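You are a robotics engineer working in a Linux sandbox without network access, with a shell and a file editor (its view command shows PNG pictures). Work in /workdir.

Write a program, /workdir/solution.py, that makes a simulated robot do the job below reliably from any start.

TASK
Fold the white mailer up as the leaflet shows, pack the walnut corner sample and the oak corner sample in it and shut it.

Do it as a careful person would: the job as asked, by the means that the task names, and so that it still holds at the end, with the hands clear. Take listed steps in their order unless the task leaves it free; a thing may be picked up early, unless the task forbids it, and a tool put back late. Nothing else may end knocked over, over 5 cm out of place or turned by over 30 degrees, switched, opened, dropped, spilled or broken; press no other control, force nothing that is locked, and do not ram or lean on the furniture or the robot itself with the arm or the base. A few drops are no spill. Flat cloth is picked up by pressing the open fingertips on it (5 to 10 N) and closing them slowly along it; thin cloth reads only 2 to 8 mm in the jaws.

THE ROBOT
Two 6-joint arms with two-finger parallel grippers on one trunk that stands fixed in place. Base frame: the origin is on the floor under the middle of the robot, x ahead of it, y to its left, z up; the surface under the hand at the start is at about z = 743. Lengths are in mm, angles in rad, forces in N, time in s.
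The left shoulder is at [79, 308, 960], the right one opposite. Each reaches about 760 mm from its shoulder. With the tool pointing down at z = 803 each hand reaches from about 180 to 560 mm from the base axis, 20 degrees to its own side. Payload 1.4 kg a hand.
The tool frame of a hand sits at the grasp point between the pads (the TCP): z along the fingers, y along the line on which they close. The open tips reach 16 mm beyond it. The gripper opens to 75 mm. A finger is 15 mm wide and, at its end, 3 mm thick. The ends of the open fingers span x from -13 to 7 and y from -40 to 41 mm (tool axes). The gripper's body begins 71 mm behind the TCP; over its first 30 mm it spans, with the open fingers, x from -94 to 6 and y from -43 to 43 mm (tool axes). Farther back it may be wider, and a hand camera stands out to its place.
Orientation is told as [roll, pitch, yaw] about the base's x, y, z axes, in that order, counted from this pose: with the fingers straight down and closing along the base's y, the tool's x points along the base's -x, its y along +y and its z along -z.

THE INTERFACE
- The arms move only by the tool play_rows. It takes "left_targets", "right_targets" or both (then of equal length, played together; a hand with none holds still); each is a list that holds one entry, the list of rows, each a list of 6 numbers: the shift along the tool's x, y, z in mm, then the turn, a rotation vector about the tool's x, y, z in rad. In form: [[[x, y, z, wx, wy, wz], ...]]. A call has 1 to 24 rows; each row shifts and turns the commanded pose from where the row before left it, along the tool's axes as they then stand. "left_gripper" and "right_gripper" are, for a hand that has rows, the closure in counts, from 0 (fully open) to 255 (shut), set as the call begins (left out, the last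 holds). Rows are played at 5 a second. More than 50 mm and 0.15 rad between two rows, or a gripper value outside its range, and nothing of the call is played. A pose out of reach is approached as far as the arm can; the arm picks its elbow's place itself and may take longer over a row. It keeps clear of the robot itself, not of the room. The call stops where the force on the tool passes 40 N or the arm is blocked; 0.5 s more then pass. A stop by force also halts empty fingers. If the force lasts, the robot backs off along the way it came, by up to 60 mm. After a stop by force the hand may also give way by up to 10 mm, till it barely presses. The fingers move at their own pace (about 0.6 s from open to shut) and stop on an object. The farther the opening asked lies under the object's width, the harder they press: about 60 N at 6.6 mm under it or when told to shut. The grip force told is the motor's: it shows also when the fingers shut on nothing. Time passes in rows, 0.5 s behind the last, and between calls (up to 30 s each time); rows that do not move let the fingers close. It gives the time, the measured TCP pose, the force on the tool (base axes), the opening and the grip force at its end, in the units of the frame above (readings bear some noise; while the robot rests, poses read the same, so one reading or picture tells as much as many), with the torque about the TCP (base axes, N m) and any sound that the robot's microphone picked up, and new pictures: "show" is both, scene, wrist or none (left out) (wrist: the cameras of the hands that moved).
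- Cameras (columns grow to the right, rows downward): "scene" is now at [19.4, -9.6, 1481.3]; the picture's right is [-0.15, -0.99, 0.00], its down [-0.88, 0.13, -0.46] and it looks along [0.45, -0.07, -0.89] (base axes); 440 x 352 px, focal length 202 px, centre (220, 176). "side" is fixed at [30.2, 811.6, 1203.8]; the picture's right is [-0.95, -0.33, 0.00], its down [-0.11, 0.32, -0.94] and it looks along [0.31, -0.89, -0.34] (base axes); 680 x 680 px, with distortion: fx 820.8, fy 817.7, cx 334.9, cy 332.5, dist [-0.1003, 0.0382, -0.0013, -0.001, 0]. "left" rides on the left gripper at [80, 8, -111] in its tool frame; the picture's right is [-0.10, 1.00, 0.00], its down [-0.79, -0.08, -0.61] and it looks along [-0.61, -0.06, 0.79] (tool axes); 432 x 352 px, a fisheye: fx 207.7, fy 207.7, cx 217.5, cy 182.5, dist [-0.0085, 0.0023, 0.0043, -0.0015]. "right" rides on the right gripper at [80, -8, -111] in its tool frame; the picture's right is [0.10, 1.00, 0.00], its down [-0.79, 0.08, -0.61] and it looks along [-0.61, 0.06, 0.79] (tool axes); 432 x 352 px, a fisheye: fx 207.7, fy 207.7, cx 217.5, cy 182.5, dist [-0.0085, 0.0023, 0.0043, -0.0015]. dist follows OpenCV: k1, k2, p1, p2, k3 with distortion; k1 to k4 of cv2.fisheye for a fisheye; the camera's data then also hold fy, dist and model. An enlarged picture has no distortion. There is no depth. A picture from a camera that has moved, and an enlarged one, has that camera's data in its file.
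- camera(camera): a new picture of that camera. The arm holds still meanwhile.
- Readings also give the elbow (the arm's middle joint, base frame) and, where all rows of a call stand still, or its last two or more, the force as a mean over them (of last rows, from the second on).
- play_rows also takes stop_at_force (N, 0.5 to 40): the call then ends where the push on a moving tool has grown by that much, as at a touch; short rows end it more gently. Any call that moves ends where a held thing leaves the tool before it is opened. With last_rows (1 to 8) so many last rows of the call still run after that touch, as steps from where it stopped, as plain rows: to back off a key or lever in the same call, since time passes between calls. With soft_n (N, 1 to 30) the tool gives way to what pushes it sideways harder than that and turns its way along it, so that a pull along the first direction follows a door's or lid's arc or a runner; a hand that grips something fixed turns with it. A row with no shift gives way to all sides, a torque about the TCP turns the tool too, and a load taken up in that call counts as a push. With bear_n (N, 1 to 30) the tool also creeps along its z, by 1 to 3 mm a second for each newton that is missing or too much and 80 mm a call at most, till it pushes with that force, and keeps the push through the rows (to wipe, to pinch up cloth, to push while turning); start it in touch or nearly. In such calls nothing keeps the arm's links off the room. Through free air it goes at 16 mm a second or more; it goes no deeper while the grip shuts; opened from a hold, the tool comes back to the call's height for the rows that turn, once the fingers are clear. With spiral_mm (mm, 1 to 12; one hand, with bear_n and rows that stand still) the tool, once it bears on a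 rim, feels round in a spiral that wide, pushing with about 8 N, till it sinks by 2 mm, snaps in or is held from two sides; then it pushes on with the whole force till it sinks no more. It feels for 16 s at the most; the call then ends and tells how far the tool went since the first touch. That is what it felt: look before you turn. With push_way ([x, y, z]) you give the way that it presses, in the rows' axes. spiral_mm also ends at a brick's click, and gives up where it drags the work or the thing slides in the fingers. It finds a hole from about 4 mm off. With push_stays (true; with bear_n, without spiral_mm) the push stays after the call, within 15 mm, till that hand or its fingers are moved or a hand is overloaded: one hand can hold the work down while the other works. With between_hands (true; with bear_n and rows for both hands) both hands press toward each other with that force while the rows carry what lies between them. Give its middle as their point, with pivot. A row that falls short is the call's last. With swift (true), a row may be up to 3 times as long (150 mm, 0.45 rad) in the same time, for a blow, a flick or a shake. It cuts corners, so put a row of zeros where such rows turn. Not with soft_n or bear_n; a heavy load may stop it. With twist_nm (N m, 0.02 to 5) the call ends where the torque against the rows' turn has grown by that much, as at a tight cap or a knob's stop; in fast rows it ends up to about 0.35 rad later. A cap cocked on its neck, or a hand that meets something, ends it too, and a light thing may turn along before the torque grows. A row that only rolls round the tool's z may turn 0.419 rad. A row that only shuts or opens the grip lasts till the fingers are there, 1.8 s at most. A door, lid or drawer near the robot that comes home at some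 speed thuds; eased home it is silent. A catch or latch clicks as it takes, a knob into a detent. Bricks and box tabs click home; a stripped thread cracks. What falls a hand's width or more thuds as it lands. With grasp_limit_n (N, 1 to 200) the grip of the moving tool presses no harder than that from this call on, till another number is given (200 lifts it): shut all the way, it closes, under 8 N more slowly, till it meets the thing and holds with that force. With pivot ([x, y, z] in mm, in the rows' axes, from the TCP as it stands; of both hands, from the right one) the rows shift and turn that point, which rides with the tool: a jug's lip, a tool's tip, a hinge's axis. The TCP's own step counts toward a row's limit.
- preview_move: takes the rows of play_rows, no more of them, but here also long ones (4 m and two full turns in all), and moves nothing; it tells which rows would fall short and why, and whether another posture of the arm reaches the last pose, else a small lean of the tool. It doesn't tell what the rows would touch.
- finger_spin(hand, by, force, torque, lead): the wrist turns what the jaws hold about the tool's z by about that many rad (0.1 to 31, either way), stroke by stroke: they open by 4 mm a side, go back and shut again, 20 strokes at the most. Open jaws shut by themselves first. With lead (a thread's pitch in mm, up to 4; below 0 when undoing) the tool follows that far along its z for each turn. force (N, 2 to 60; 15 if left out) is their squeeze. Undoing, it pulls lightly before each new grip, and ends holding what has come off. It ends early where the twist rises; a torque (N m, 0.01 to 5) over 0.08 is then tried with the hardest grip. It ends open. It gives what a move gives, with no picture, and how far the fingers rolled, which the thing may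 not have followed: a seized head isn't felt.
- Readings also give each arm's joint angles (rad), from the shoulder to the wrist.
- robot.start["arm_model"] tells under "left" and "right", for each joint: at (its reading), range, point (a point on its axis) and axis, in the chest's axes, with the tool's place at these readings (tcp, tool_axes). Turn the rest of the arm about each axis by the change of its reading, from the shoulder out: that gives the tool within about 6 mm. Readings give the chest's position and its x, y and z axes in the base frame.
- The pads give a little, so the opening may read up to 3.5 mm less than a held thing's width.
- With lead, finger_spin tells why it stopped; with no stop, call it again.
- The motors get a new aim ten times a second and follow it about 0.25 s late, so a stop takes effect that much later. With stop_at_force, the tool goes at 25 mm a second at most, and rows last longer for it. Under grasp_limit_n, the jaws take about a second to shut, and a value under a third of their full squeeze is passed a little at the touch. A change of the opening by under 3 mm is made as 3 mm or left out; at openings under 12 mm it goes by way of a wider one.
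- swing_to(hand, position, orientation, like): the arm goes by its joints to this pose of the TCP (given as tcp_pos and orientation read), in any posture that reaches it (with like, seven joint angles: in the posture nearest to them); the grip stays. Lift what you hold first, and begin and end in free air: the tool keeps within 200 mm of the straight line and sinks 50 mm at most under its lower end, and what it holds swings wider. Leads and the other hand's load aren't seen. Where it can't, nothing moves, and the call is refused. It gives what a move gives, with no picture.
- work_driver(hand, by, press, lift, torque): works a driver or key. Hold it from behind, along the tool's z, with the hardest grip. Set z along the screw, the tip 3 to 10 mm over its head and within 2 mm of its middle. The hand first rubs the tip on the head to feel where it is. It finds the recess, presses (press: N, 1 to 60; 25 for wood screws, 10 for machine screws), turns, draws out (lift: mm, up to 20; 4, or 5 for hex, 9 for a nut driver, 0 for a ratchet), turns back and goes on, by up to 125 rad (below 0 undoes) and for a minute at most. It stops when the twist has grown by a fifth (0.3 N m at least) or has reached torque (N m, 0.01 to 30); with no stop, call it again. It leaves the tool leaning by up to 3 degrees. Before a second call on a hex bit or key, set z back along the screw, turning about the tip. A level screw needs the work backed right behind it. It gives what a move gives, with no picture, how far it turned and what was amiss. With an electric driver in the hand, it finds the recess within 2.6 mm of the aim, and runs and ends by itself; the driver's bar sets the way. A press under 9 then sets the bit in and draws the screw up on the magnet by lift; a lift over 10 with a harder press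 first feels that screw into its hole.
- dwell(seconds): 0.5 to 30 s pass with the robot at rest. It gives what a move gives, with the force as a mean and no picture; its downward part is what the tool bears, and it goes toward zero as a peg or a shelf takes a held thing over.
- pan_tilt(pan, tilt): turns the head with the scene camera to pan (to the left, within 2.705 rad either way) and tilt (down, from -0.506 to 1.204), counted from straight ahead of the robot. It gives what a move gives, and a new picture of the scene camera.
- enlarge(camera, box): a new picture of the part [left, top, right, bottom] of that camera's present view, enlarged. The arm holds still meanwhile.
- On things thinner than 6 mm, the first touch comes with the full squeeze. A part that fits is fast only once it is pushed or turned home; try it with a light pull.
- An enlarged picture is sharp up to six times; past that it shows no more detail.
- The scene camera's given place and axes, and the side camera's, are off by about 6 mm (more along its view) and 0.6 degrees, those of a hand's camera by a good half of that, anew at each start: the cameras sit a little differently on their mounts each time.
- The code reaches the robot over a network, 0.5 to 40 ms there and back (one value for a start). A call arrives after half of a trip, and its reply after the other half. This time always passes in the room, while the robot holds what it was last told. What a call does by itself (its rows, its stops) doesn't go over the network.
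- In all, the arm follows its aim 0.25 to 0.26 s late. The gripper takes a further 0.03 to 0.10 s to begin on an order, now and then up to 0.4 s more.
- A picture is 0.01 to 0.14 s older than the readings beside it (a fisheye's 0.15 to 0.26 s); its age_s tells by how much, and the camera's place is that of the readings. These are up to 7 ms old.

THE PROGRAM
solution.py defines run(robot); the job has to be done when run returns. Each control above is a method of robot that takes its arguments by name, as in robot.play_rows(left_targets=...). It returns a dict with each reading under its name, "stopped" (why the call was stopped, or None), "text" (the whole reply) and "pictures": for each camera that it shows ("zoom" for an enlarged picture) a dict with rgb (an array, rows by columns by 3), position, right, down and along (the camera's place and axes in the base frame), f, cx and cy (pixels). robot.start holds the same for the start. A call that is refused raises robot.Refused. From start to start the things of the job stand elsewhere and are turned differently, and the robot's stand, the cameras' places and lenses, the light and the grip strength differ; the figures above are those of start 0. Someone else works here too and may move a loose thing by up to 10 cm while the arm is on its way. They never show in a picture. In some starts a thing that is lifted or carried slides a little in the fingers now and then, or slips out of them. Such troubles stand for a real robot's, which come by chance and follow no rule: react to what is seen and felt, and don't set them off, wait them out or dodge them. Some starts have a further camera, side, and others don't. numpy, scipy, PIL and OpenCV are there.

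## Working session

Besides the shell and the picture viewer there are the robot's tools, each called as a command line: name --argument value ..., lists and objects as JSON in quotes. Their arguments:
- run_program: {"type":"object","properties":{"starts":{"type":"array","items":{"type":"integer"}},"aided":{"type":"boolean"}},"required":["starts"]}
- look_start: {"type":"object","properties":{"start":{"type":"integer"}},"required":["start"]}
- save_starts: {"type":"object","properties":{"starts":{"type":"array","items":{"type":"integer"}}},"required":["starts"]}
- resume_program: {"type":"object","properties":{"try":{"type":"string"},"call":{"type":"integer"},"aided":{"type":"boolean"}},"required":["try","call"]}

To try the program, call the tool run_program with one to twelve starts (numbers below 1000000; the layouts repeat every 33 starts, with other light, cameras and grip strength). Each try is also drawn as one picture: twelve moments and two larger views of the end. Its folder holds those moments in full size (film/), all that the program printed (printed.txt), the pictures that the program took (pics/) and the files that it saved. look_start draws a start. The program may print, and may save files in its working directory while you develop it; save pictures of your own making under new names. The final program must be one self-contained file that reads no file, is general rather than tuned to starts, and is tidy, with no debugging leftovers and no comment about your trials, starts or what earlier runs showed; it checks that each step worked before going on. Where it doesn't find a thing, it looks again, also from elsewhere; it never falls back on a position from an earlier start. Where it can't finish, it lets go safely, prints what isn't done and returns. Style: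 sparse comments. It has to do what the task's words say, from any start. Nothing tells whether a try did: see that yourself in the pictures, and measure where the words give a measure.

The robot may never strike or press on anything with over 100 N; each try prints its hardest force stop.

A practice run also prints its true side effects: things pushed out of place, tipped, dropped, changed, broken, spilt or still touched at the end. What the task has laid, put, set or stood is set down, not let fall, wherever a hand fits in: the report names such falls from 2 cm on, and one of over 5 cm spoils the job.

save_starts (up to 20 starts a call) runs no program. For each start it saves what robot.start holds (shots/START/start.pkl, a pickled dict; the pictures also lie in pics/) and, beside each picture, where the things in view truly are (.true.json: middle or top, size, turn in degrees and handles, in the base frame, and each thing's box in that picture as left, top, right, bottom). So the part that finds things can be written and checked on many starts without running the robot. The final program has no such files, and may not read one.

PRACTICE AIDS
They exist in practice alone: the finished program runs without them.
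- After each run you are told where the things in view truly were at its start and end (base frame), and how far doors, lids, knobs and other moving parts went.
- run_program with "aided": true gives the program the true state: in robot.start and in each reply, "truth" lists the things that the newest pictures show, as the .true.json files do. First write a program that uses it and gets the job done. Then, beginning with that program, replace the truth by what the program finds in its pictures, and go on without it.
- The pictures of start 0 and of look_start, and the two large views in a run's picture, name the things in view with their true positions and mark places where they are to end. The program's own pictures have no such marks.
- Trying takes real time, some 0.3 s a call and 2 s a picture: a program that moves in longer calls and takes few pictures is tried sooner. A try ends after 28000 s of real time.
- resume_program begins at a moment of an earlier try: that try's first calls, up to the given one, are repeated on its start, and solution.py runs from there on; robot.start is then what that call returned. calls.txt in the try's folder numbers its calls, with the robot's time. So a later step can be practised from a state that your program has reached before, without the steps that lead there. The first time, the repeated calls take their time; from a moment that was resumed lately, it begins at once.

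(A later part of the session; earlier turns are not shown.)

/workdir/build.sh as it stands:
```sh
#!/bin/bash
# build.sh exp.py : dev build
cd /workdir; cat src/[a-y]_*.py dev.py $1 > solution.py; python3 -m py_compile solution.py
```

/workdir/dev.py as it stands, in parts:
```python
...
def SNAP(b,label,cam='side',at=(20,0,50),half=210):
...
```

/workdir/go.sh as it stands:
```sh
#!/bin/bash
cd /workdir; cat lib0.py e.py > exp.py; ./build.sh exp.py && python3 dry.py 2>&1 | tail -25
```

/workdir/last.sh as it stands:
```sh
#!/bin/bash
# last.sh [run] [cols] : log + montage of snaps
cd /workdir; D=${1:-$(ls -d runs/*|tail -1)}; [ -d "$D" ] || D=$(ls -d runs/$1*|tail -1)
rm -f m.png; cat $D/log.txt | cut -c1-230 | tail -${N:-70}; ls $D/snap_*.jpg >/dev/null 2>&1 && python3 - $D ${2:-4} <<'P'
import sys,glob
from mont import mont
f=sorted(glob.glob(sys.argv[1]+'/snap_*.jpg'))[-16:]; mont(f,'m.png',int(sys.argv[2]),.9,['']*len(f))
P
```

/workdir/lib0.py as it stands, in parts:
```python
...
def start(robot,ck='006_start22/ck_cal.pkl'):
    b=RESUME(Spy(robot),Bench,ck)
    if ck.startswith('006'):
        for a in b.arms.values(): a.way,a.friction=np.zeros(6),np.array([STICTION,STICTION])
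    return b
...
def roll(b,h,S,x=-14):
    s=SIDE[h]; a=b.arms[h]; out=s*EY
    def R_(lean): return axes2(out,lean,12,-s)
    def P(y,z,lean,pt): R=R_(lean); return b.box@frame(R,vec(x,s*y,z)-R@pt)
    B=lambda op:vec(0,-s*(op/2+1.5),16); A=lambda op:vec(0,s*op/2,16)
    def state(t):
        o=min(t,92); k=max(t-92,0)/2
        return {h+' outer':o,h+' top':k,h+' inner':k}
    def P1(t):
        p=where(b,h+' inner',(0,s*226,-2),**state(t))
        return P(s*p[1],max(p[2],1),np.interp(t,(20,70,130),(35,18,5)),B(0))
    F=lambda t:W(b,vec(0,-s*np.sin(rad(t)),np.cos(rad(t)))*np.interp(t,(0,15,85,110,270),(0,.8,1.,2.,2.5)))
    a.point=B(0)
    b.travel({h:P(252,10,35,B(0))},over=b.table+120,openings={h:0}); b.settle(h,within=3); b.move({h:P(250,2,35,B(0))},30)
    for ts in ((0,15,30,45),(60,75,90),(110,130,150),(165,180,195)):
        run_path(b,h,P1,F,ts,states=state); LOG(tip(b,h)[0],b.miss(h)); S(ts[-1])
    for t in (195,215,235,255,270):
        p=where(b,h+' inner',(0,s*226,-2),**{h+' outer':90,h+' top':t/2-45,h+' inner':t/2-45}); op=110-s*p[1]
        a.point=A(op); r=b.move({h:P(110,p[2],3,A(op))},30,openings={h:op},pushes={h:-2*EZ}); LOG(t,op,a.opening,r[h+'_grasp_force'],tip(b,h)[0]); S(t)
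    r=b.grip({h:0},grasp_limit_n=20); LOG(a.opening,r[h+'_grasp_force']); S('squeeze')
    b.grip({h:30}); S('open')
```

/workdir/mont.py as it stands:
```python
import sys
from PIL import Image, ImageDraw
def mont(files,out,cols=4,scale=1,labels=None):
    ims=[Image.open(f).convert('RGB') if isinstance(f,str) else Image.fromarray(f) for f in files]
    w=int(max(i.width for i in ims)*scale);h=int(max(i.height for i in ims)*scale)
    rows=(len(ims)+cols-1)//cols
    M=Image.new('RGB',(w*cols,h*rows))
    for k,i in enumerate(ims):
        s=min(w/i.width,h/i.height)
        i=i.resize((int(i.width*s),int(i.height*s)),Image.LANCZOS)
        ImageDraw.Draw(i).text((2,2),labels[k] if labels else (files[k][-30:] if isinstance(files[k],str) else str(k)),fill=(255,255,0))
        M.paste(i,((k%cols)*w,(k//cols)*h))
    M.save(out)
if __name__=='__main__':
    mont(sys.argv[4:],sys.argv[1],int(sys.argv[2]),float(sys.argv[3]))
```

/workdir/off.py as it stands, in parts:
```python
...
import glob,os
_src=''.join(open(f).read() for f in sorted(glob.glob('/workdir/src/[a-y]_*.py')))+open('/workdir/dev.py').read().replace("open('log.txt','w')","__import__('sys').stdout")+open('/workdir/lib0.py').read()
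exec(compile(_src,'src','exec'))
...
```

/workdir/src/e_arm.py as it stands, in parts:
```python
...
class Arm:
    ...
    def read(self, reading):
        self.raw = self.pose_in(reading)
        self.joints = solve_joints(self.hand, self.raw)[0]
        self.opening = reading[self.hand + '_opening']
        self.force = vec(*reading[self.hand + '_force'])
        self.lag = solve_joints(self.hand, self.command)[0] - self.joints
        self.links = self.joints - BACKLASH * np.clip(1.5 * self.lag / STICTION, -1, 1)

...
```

View /workdir/m.png

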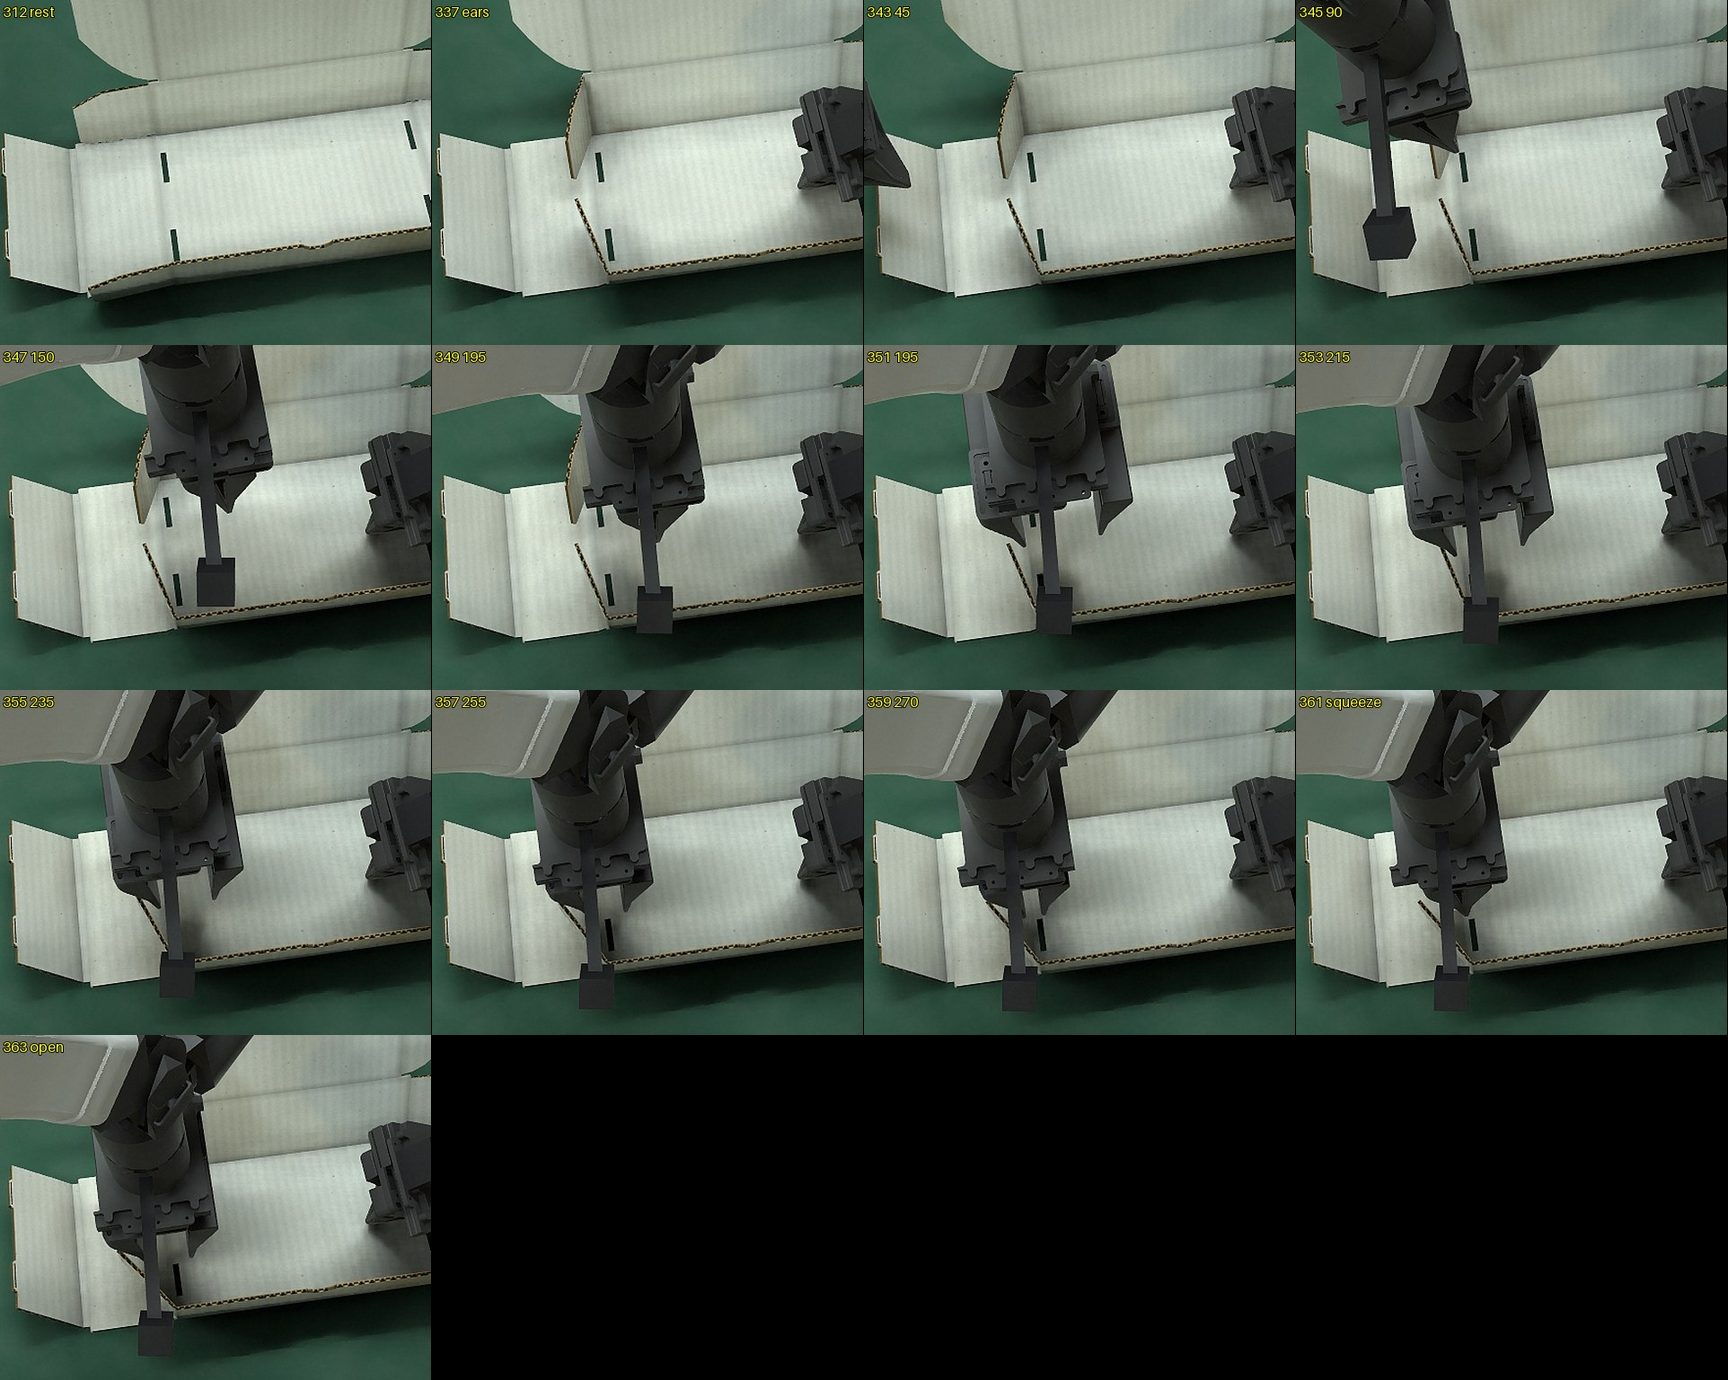

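```bash
cd /workdir && sed -i "s/,.9,\[''\]/,.75,['']/" last.sh && python3 - <<'E'
p='/workdir/lib0.py'; s=open(p).read()
s=s.replace("""        o=min(t,92); k=max(t-92,0)/2
        return {h+' outer':o,h+' top':k,h+' inner':k}""","""        k0=b.angles[h+' inner']; o=np.clip(t-k0,0,92); k=max(t-k0-92,0)/(180-k0)
        return {h+' outer':o,h+' top':90*k,h+' inner':k0+(90-k0)*k}""")
s=s.replace("for ts in ((0,15,30,45),(60,75,90),(110,130,150),(165,180,195)):","for ts in ((0,15,30,45,60,75,90),(110,130),(150,165),(180,195)):")
open(p,'w').write(s)
E
cat > e.py <<'E'
def run(robot):
    b=start(robot,'034_start22/ck_337.pkl'); b.angles['left inner']=43
    S=lambda t:SNAP(b,str(t),'scene',at=(0,100,50),half=130)
    roll(b,L,S)
E
./go.sh
```

```text
dry ok
```

resume_program --try "034_start22" --call 337 --aided true

```text
start 22: the program ran to its end; ended at 539 s after 26 calls; force stops 0; side effects: sample mailer is still touched; sample mailer left front ear is still touched; picture: runs/035_start22/film.png
truly, at the start (base frame, mm): white mailer middle [394.0, 32.0, 758.0], turned -81.0 degrees; walnut corner sample middle [514.0, 326.0, 766.0], turned -88.0 degrees; white mailer inside top [398.0, 32.0, 759.0], turned -81.0 degrees; oak corner sample middle [520.0, -260.0, 766.0], turned -50.0 degrees; white mailer left front ear middle [277.0, 150.0, 758.0], turned to -0.0 degrees (shut 90.0, open 0.0); white mailer left outer wall middle [372.0, 170.0, 758.0], turned to 0.0 degrees (shut 90.0, open 0.0); white mailer left wall top middle [366.0, 204.0, 758.0], turned to -0.0 degrees (shut 90.0, open 0.0); white mailer left inner wall middle [361.0, 238.0, 758.0], turned to -0.0 degrees (shut 90.0, open 0.0); white mailer front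 wall middle [297.0, 16.0, 758.0], turned to 0.0 degrees (shut 90.0, open 0.0); white mailer left back ear middle [468.0, 180.0, 758.0], turned to 0.0 degrees (shut 90.0, open 0.0); white mailer back wall middle [491.0, 47.0, 758.0], turned to 0.0 degrees (shut 90.0, open 0.0); white mailer right front ear middle [320.0, -117.0, 758.0], turned to -0.0 degrees (shut 90.0, open 0.0); white mailer left lid wing middle [568.0, 182.0, 758.0], turned to 0.0 degrees (shut 90.0, open 0.0); white mailer right outer wall middle [416.0, -106.0, 758.0], turned to 0.0 degrees (shut 90.0, open 0.0); white mailer lid middle [586.0, 63.0, 758.0], turned to -0.0 degrees (shut 90.0, open 0.0); packing work board middle [523.0, -49.0, 752.0], turned -81.0 degrees
truly, at the end (base frame, mm): white mailer middle [404.0, -43.0, 758.0], turned -82.0 degrees; walnut corner sample middle [514.0, 326.0, 766.0], turned -88.0 degrees; white mailer inside top [408.0, -42.0, 759.0], turned -82.0 degrees; oak corner sample middle [539.0, -287.0, 766.0], turned -43.0 degrees; white mailer left front ear middle [335.0, 72.0, 794.0], turned to 52.7 degrees (shut 90.0, open 0.0); white mailer left outer wall middle [385.0, 96.0, 758.0], turned to -0.0 degrees (shut 90.0, open 0.0); white mailer left back ear middle [439.0, 77.0, 796.0], turned to 72.7 degrees (shut 90.0, open 0.0); white mailer right outer wall middle [424.0, -181.0, 758.0], turned to 0.0 degrees (shut 90.0, open 0.0); white mailer left wall top middle [380.0, 130.0, 758.0], turned to 0.3 degrees (shut 90.0, open 0.0); white mailer front wall middle [330.0, -53.0, 788.0], turned to 73.3 degrees (shut 90.0, open 0.0); white mailer left inner wall middle [377.0, 154.0, 781.0], turned to 47.2 degrees (shut 90.0, open 0.0); white mailer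 right front ear middle [346.0, -187.0, 786.0], turned to -5.1 degrees (shut 90.0, open 0.0); white mailer right wall top middle [429.0, -216.0, 758.0], turned to -0.2 degrees (shut 90.0, open 0.0); white mailer back wall middle [481.0, -32.0, 788.0], turned to 69.3 degrees (shut 90.0, open 0.0); white mailer right back ear middle [500.0, -166.0, 786.0], turned to -1.3 degrees (shut 90.0, open 0.0); packing work board middle [523.0, -49.0, 752.0], turned -81.0 degrees
truly, parts that move: white mailer left front ear turns from 90 (shut) to 0 (open) degrees: -0 at the start, -5.1 to 145.2 on the way, 52.7 at the end; white mailer left outer wall turns from 90 (shut) to 0 (open) degrees: 0 at the start, 0 to 0.3 on the way, -0 at the end; white mailer left wall top turns from 90 (shut) to 0 (open) degrees: -0 at the start, -0.4 to 0.3 on the way, 0.3 at the end; white mailer left inner wall turns from 90 (shut) to 0 (open) degrees: -0 at the start, -0 to 47.2 on the way, 47.2 at the end; white mailer front wall turns from 90 (shut) to 0 (open) degrees: 0 at the start, 0 to 80.4 on the way, 73.3 at the end; white mailer left back ear turns from 90 (shut) to 0 (open) degrees: 0 at the start, -4.2 to 142.7 on the way, 72.7 at the end; white mailer back wall turns from 90 (shut) to 0 (open) degrees: 0 at the start, 0 to 91 on the way, 69.3 at the end; white mailer right front ear turns from 90 (shut) to 0 (open) degrees: -0 at the start, -5.1 to -0 on the way, -5.1 at the end
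```

```bash
cd /workdir && ./last.sh | sed 's/ R[a-z]*=[-0-9]*//g'
```

```text
[342] [-12.8 149.5 100.5] 8.59
[343] SNAP 90 [404.0, -43.0, 758.0] 8.0 tilt 0 back=69 front=73 Lbe=73 Lfe=75 Linner=47 Lwing=2
[344] [-15.5  72.5 105.8] 10.39
[345] SNAP 130 [404.0, -43.0, 758.0] 8.0 tilt 0 back=69 front=73 Lbe=73 Lfe=75 Lwing=2
[346] [-20.   60.2  76. ] 10.09
[347] SNAP 165 [404.0, -43.0, 758.0] 8.0 tilt 0 back=69 front=73 Lbe=73 Lfe=75
[348] [-18.3  61.1  51.9] 9.56
[349] SNAP 195 [404.0, -43.0, 758.0] 8.0 tilt 0 back=69 front=73 Lbe=73 Lfe=75
[350] 195 53.9 54.3 0.1 [-17.1 110.9  53.6]
[351] SNAP 195 [404.0, -43.0, 758.0] 8.0 tilt 0 back=69 front=73 Lbe=73 Lfe=75 Linner=47
[352] 215 48.13 48.3 0.1 [-18.7 110.8  38. ]
[353] SNAP 215 [404.0, -43.0, 758.0] 8.0 tilt 0 back=69 front=73 Lbe=73 Lfe=75 Linner=47
[354] 235 37.3 36.5 0.0 [-16.4 111.5  25.3]
[355] SNAP 235 [404.0, -43.0, 758.0] 8.0 tilt 0 back=69 front=73 Lbe=73 Lfe=68 Linner=47
[356] 255 22.77 24.3 0.1 [-18.5 113.5  13.9]
[357] SNAP 255 [404.0, -43.0, 758.0] 8.0 tilt 0 back=69 front=73 Lbe=73 Lfe=59 Linner=47
[358] 270 10.5 12.5 0.0 [-18.7 113.1  11.3]
[359] SNAP 270 [404.0, -43.0, 758.0] 8.0 tilt 0 back=69 front=73 Lbe=73 Lfe=59 Linner=47
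[360] 0.0 40.0
[361] SNAP squeeze [404.0, -43.0, 758.0] 8.0 tilt 0 back=69 front=73 Lbe=73 Lfe=59 Linner=47
[363] SNAP open [404.0, -43.0, 758.0] 8.0 tilt 0 back=69 front=73 Lbe=73 Lfe=53 Linner=47
```

View /workdir/m.png

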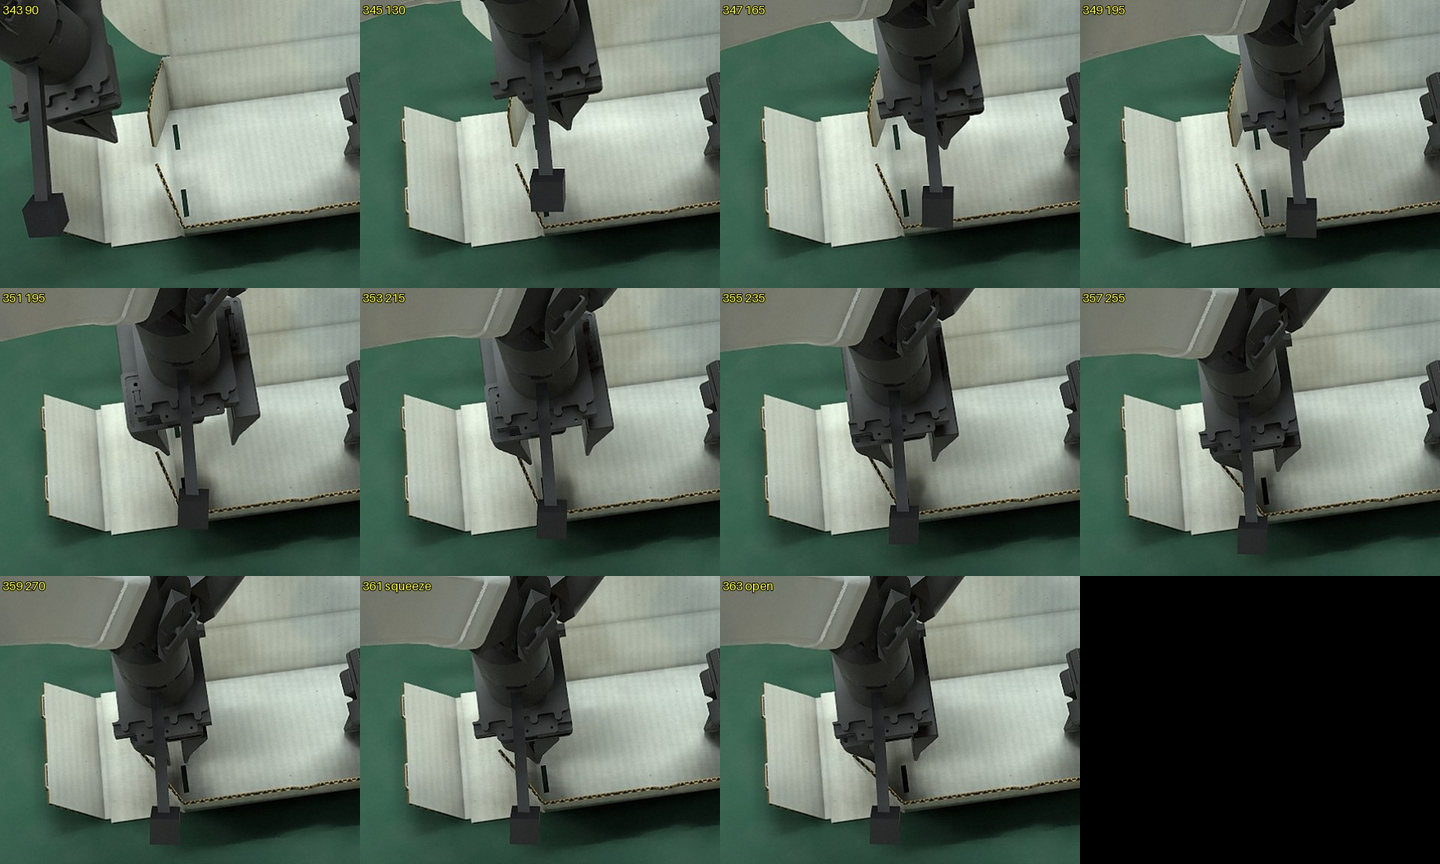

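```bash
cd /workdir && python3 - <<'E'
p='/workdir/lib0.py'; s=open(p).read()
s=s.replace("k0=b.angles[h+' inner']; o=","k0=min(t,min(b.angles[h+' inner']*1.8+5,85)); o=")
s=s.replace("for ts in ((0,15,30,45,60,75,90),(110,130),(150,165),(180,195)):","for ts in ((0,15,30,45,60,75,90,110),(130,150),(165,180,195)):")
open(p,'w').write(s)
E
./go.sh
```

```text
dry ok
```

resume_program --try "034_start22" --call 337 --aided true

```text
start 22: the program crashed; ended at 522 s after 5 calls; force stops 1, the hardest at 40 N; side effects: post board is still touched; sample mailer is still touched; picture: runs/036_start22/film.png
truly, at the start (base frame, mm): white mailer middle [394.0, 32.0, 758.0], turned -81.0 degrees; walnut corner sample middle [514.0, 326.0, 766.0], turned -88.0 degrees; white mailer inside top [398.0, 32.0, 759.0], turned -81.0 degrees; oak corner sample middle [520.0, -260.0, 766.0], turned -50.0 degrees; white mailer left front ear middle [277.0, 150.0, 758.0], turned to -0.0 degrees (shut 90.0, open 0.0); white mailer left outer wall middle [372.0, 170.0, 758.0], turned to 0.0 degrees (shut 90.0, open 0.0); white mailer left wall top middle [366.0, 204.0, 758.0], turned to -0.0 degrees (shut 90.0, open 0.0); white mailer left inner wall middle [361.0, 238.0, 758.0], turned to -0.0 degrees (shut 90.0, open 0.0); white mailer front wall middle [297.0, 16.0, 758.0], turned to 0.0 degrees (shut 90.0, open 0.0); white mailer left back ear middle [468.0, 180.0, 758.0], turned to 0.0 degrees (shut 90.0, open 0.0); white mailer back wall middle [491.0, 47.0, 758.0], turned to 0.0 degrees (shut 90.0, open 0.0); white mailer right front ear middle [320.0, -117.0, 758.0], turned to -0.0 degrees (shut 90.0, open 0.0); white mailer left lid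 wing middle [568.0, 182.0, 758.0], turned to 0.0 degrees (shut 90.0, open 0.0); white mailer right outer wall middle [416.0, -106.0, 758.0], turned to 0.0 degrees (shut 90.0, open 0.0); white mailer lid middle [586.0, 63.0, 758.0], turned to -0.0 degrees (shut 90.0, open 0.0); packing work board middle [523.0, -49.0, 752.0], turned -81.0 degrees
truly, at the end (base frame, mm): white mailer middle [404.0, -43.0, 758.0], turned -82.0 degrees; walnut corner sample middle [514.0, 326.0, 766.0], turned -88.0 degrees; white mailer inside top [408.0, -42.0, 759.0], turned -82.0 degrees; oak corner sample middle [539.0, -287.0, 766.0], turned -43.0 degrees; white mailer left inner wall middle [376.0, 156.0, 779.0], turned to 43.0 degrees (shut 90.0, open 0.0); white mailer left wall top middle [380.0, 130.0, 758.0], turned to -0.3 degrees (shut 90.0, open 0.0); white mailer right outer wall middle [424.0, -182.0, 758.0], turned to 0.0 degrees (shut 90.0, open 0.0); white mailer front wall middle [330.0, -53.0, 788.0], turned to 73.3 degrees (shut 90.0, open 0.0); white mailer right front ear middle [346.0, -187.0, 786.0], turned to -5.1 degrees (shut 90.0, open 0.0); white mailer left outer wall middle [385.0, 96.0, 758.0], turned to 0.3 degrees (shut 90.0, open 0.0); white mailer right wall top middle [429.0, -216.0, 758.0], turned to -0.2 degrees (shut 90.0, open 0.0); white mailer back wall middle [481.0, -32.0, 788.0], turned to 69.3 degrees (shut 90.0, open 0.0); white mailer right back ear middle [500.0, -166.0, 786.0], turned to -1.3 degrees (shut 90.0, open 0.0); white mailer left front ear middle [342.0, 62.0, 795.0], turned to 74.7 degrees (shut 90.0, open 0.0); packing work board middle [523.0, -49.0, 752.0], turned -81.0 degrees; white mailer right inner wall middle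 [433.0, -250.0, 758.0], turned to 0.2 degrees (shut 90.0, open 0.0)
truly, parts that move: white mailer left front ear turns from 90 (shut) to 0 (open) degrees: -0 at the start, -0 to 74.7 on the way, 74.7 at the end; white mailer left outer wall turns from 90 (shut) to 0 (open) degrees: 0 at the start, 0 to 0.3 on the way, 0.3 at the end; white mailer left wall top turns from 90 (shut) to 0 (open) degrees: -0 at the start, -0.3 to -0 on the way, -0.3 at the end; white mailer left inner wall turns from 90 (shut) to 0 (open) degrees: -0 at the start, -0 to 43 on the way, 43 at the end; white mailer front wall turns from 90 (shut) to 0 (open) degrees: 0 at the start, 0 to 73.3 on the way, 73.3 at the end; white mailer left back ear turns from 90 (shut) to 0 (open) degrees: 0 at the start, 0 to 72.7 on the way, 72.7 at the end; white mailer back wall turns from 90 (shut) to 0 (open) degrees: 0 at the start, 0 to 69.3 on the way, 69.3 at the end; white mailer right front ear turns from 90 (shut) to 0 (open) degrees: -0 at the start, -5.1 to -0 on the way, -5.1 at the end
Traceback (most recent call last):
  File "solution.py", line 1007, in run
    roll(b,L,S)
    ~~~~^^^^^^^
  File "solution.py", line 998, in roll
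    run_path(b,h,P1,F,ts,states=state); LOG(tip(b,h)[0],b.miss(h)); S(ts[-1])
    ~~~~~~~~^^^^^^^^^^^^^^^^^^^^^^^^^^
  File "solution.py", line 961, in run_path
    b.move({h:[P(t) for t in ts]},speed,pushes={h:[F(t) for t in ts]},**k)
    ~~~~~~^^^^^^^^^^^^^^^^^^^^^^^^^^^^^^^^^^^^^^^^^^^^^^^^^^^^^^^^^^^^^^^^
  File "solution.py", line 568, in move
    return self.send(poses, openings, **options)
           ~~~~~~~~~^^^^^^^^^^^^^^^^^^^^^^^^^^^^
  File "solution.py", line 541, in send
    raise Trouble('a move was cut short')
<run_path>.Trouble: a move was cut short
```

```bash
cd /workdir && ./last.sh | sed 's/ R[a-z]*=[-0-9]*//g; s/\[40.*tilt//'
```

```text
[342] STOPPED stopped in row 4 (left hand): the force on the tool passed its limit at 40 N (the readings are from after the stop); the commanded pose is now the measured one
[342] TEXT stopped in row 4 (left hand): the force on the tool passed its limit at 40 N (the readings are from after the stop); the commanded pose is now the measured one
```

View /workdir/m.png

```text
The path /workdir/m.png does not exist. Please provide a valid path.
```

```bash
cd /workdir && wc -l src/*.py lib0.py e.py && cat go.sh last.sh && cat e.py
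```

```text
  123 src/a_kin.py
   41 src/b_cam.py
   85 src/c_box.py
   99 src/d_see.py
  256 src/e_arm.py
   91 src/f_cell.py
  238 lib0.py
    4 e.py
  937 total
#!/bin/bash
cd /workdir; cat lib0.py e.py > exp.py; ./build.sh exp.py && python3 dry.py 2>&1 | tail -25
#!/bin/bash
# last.sh [run] [cols] : log + montage of snaps
cd /workdir; D=${1:-$(ls -d runs/*|tail -1)}; [ -d "$D" ] || D=$(ls -d runs/$1*|tail -1)
rm -f m.png; cat $D/log.txt | cut -c1-230 | tail -${N:-70}; ls $D/snap_*.jpg >/dev/null 2>&1 && python3 - $D ${2:-4} <<'P'
import sys,glob
from mont import mont
f=sorted(glob.glob(sys.argv[1]+'/snap_*.jpg'))[-16:]; mont(f,'m.png',int(sys.argv[2]),.75,['']*len(f))
P
def run(robot):
    b=start(robot,'034_start22/ck_337.pkl'); b.angles['left inner']=43
    S=lambda t:SNAP(b,str(t),'scene',at=(0,100,50),half=130)
    roll(b,L,S)
```

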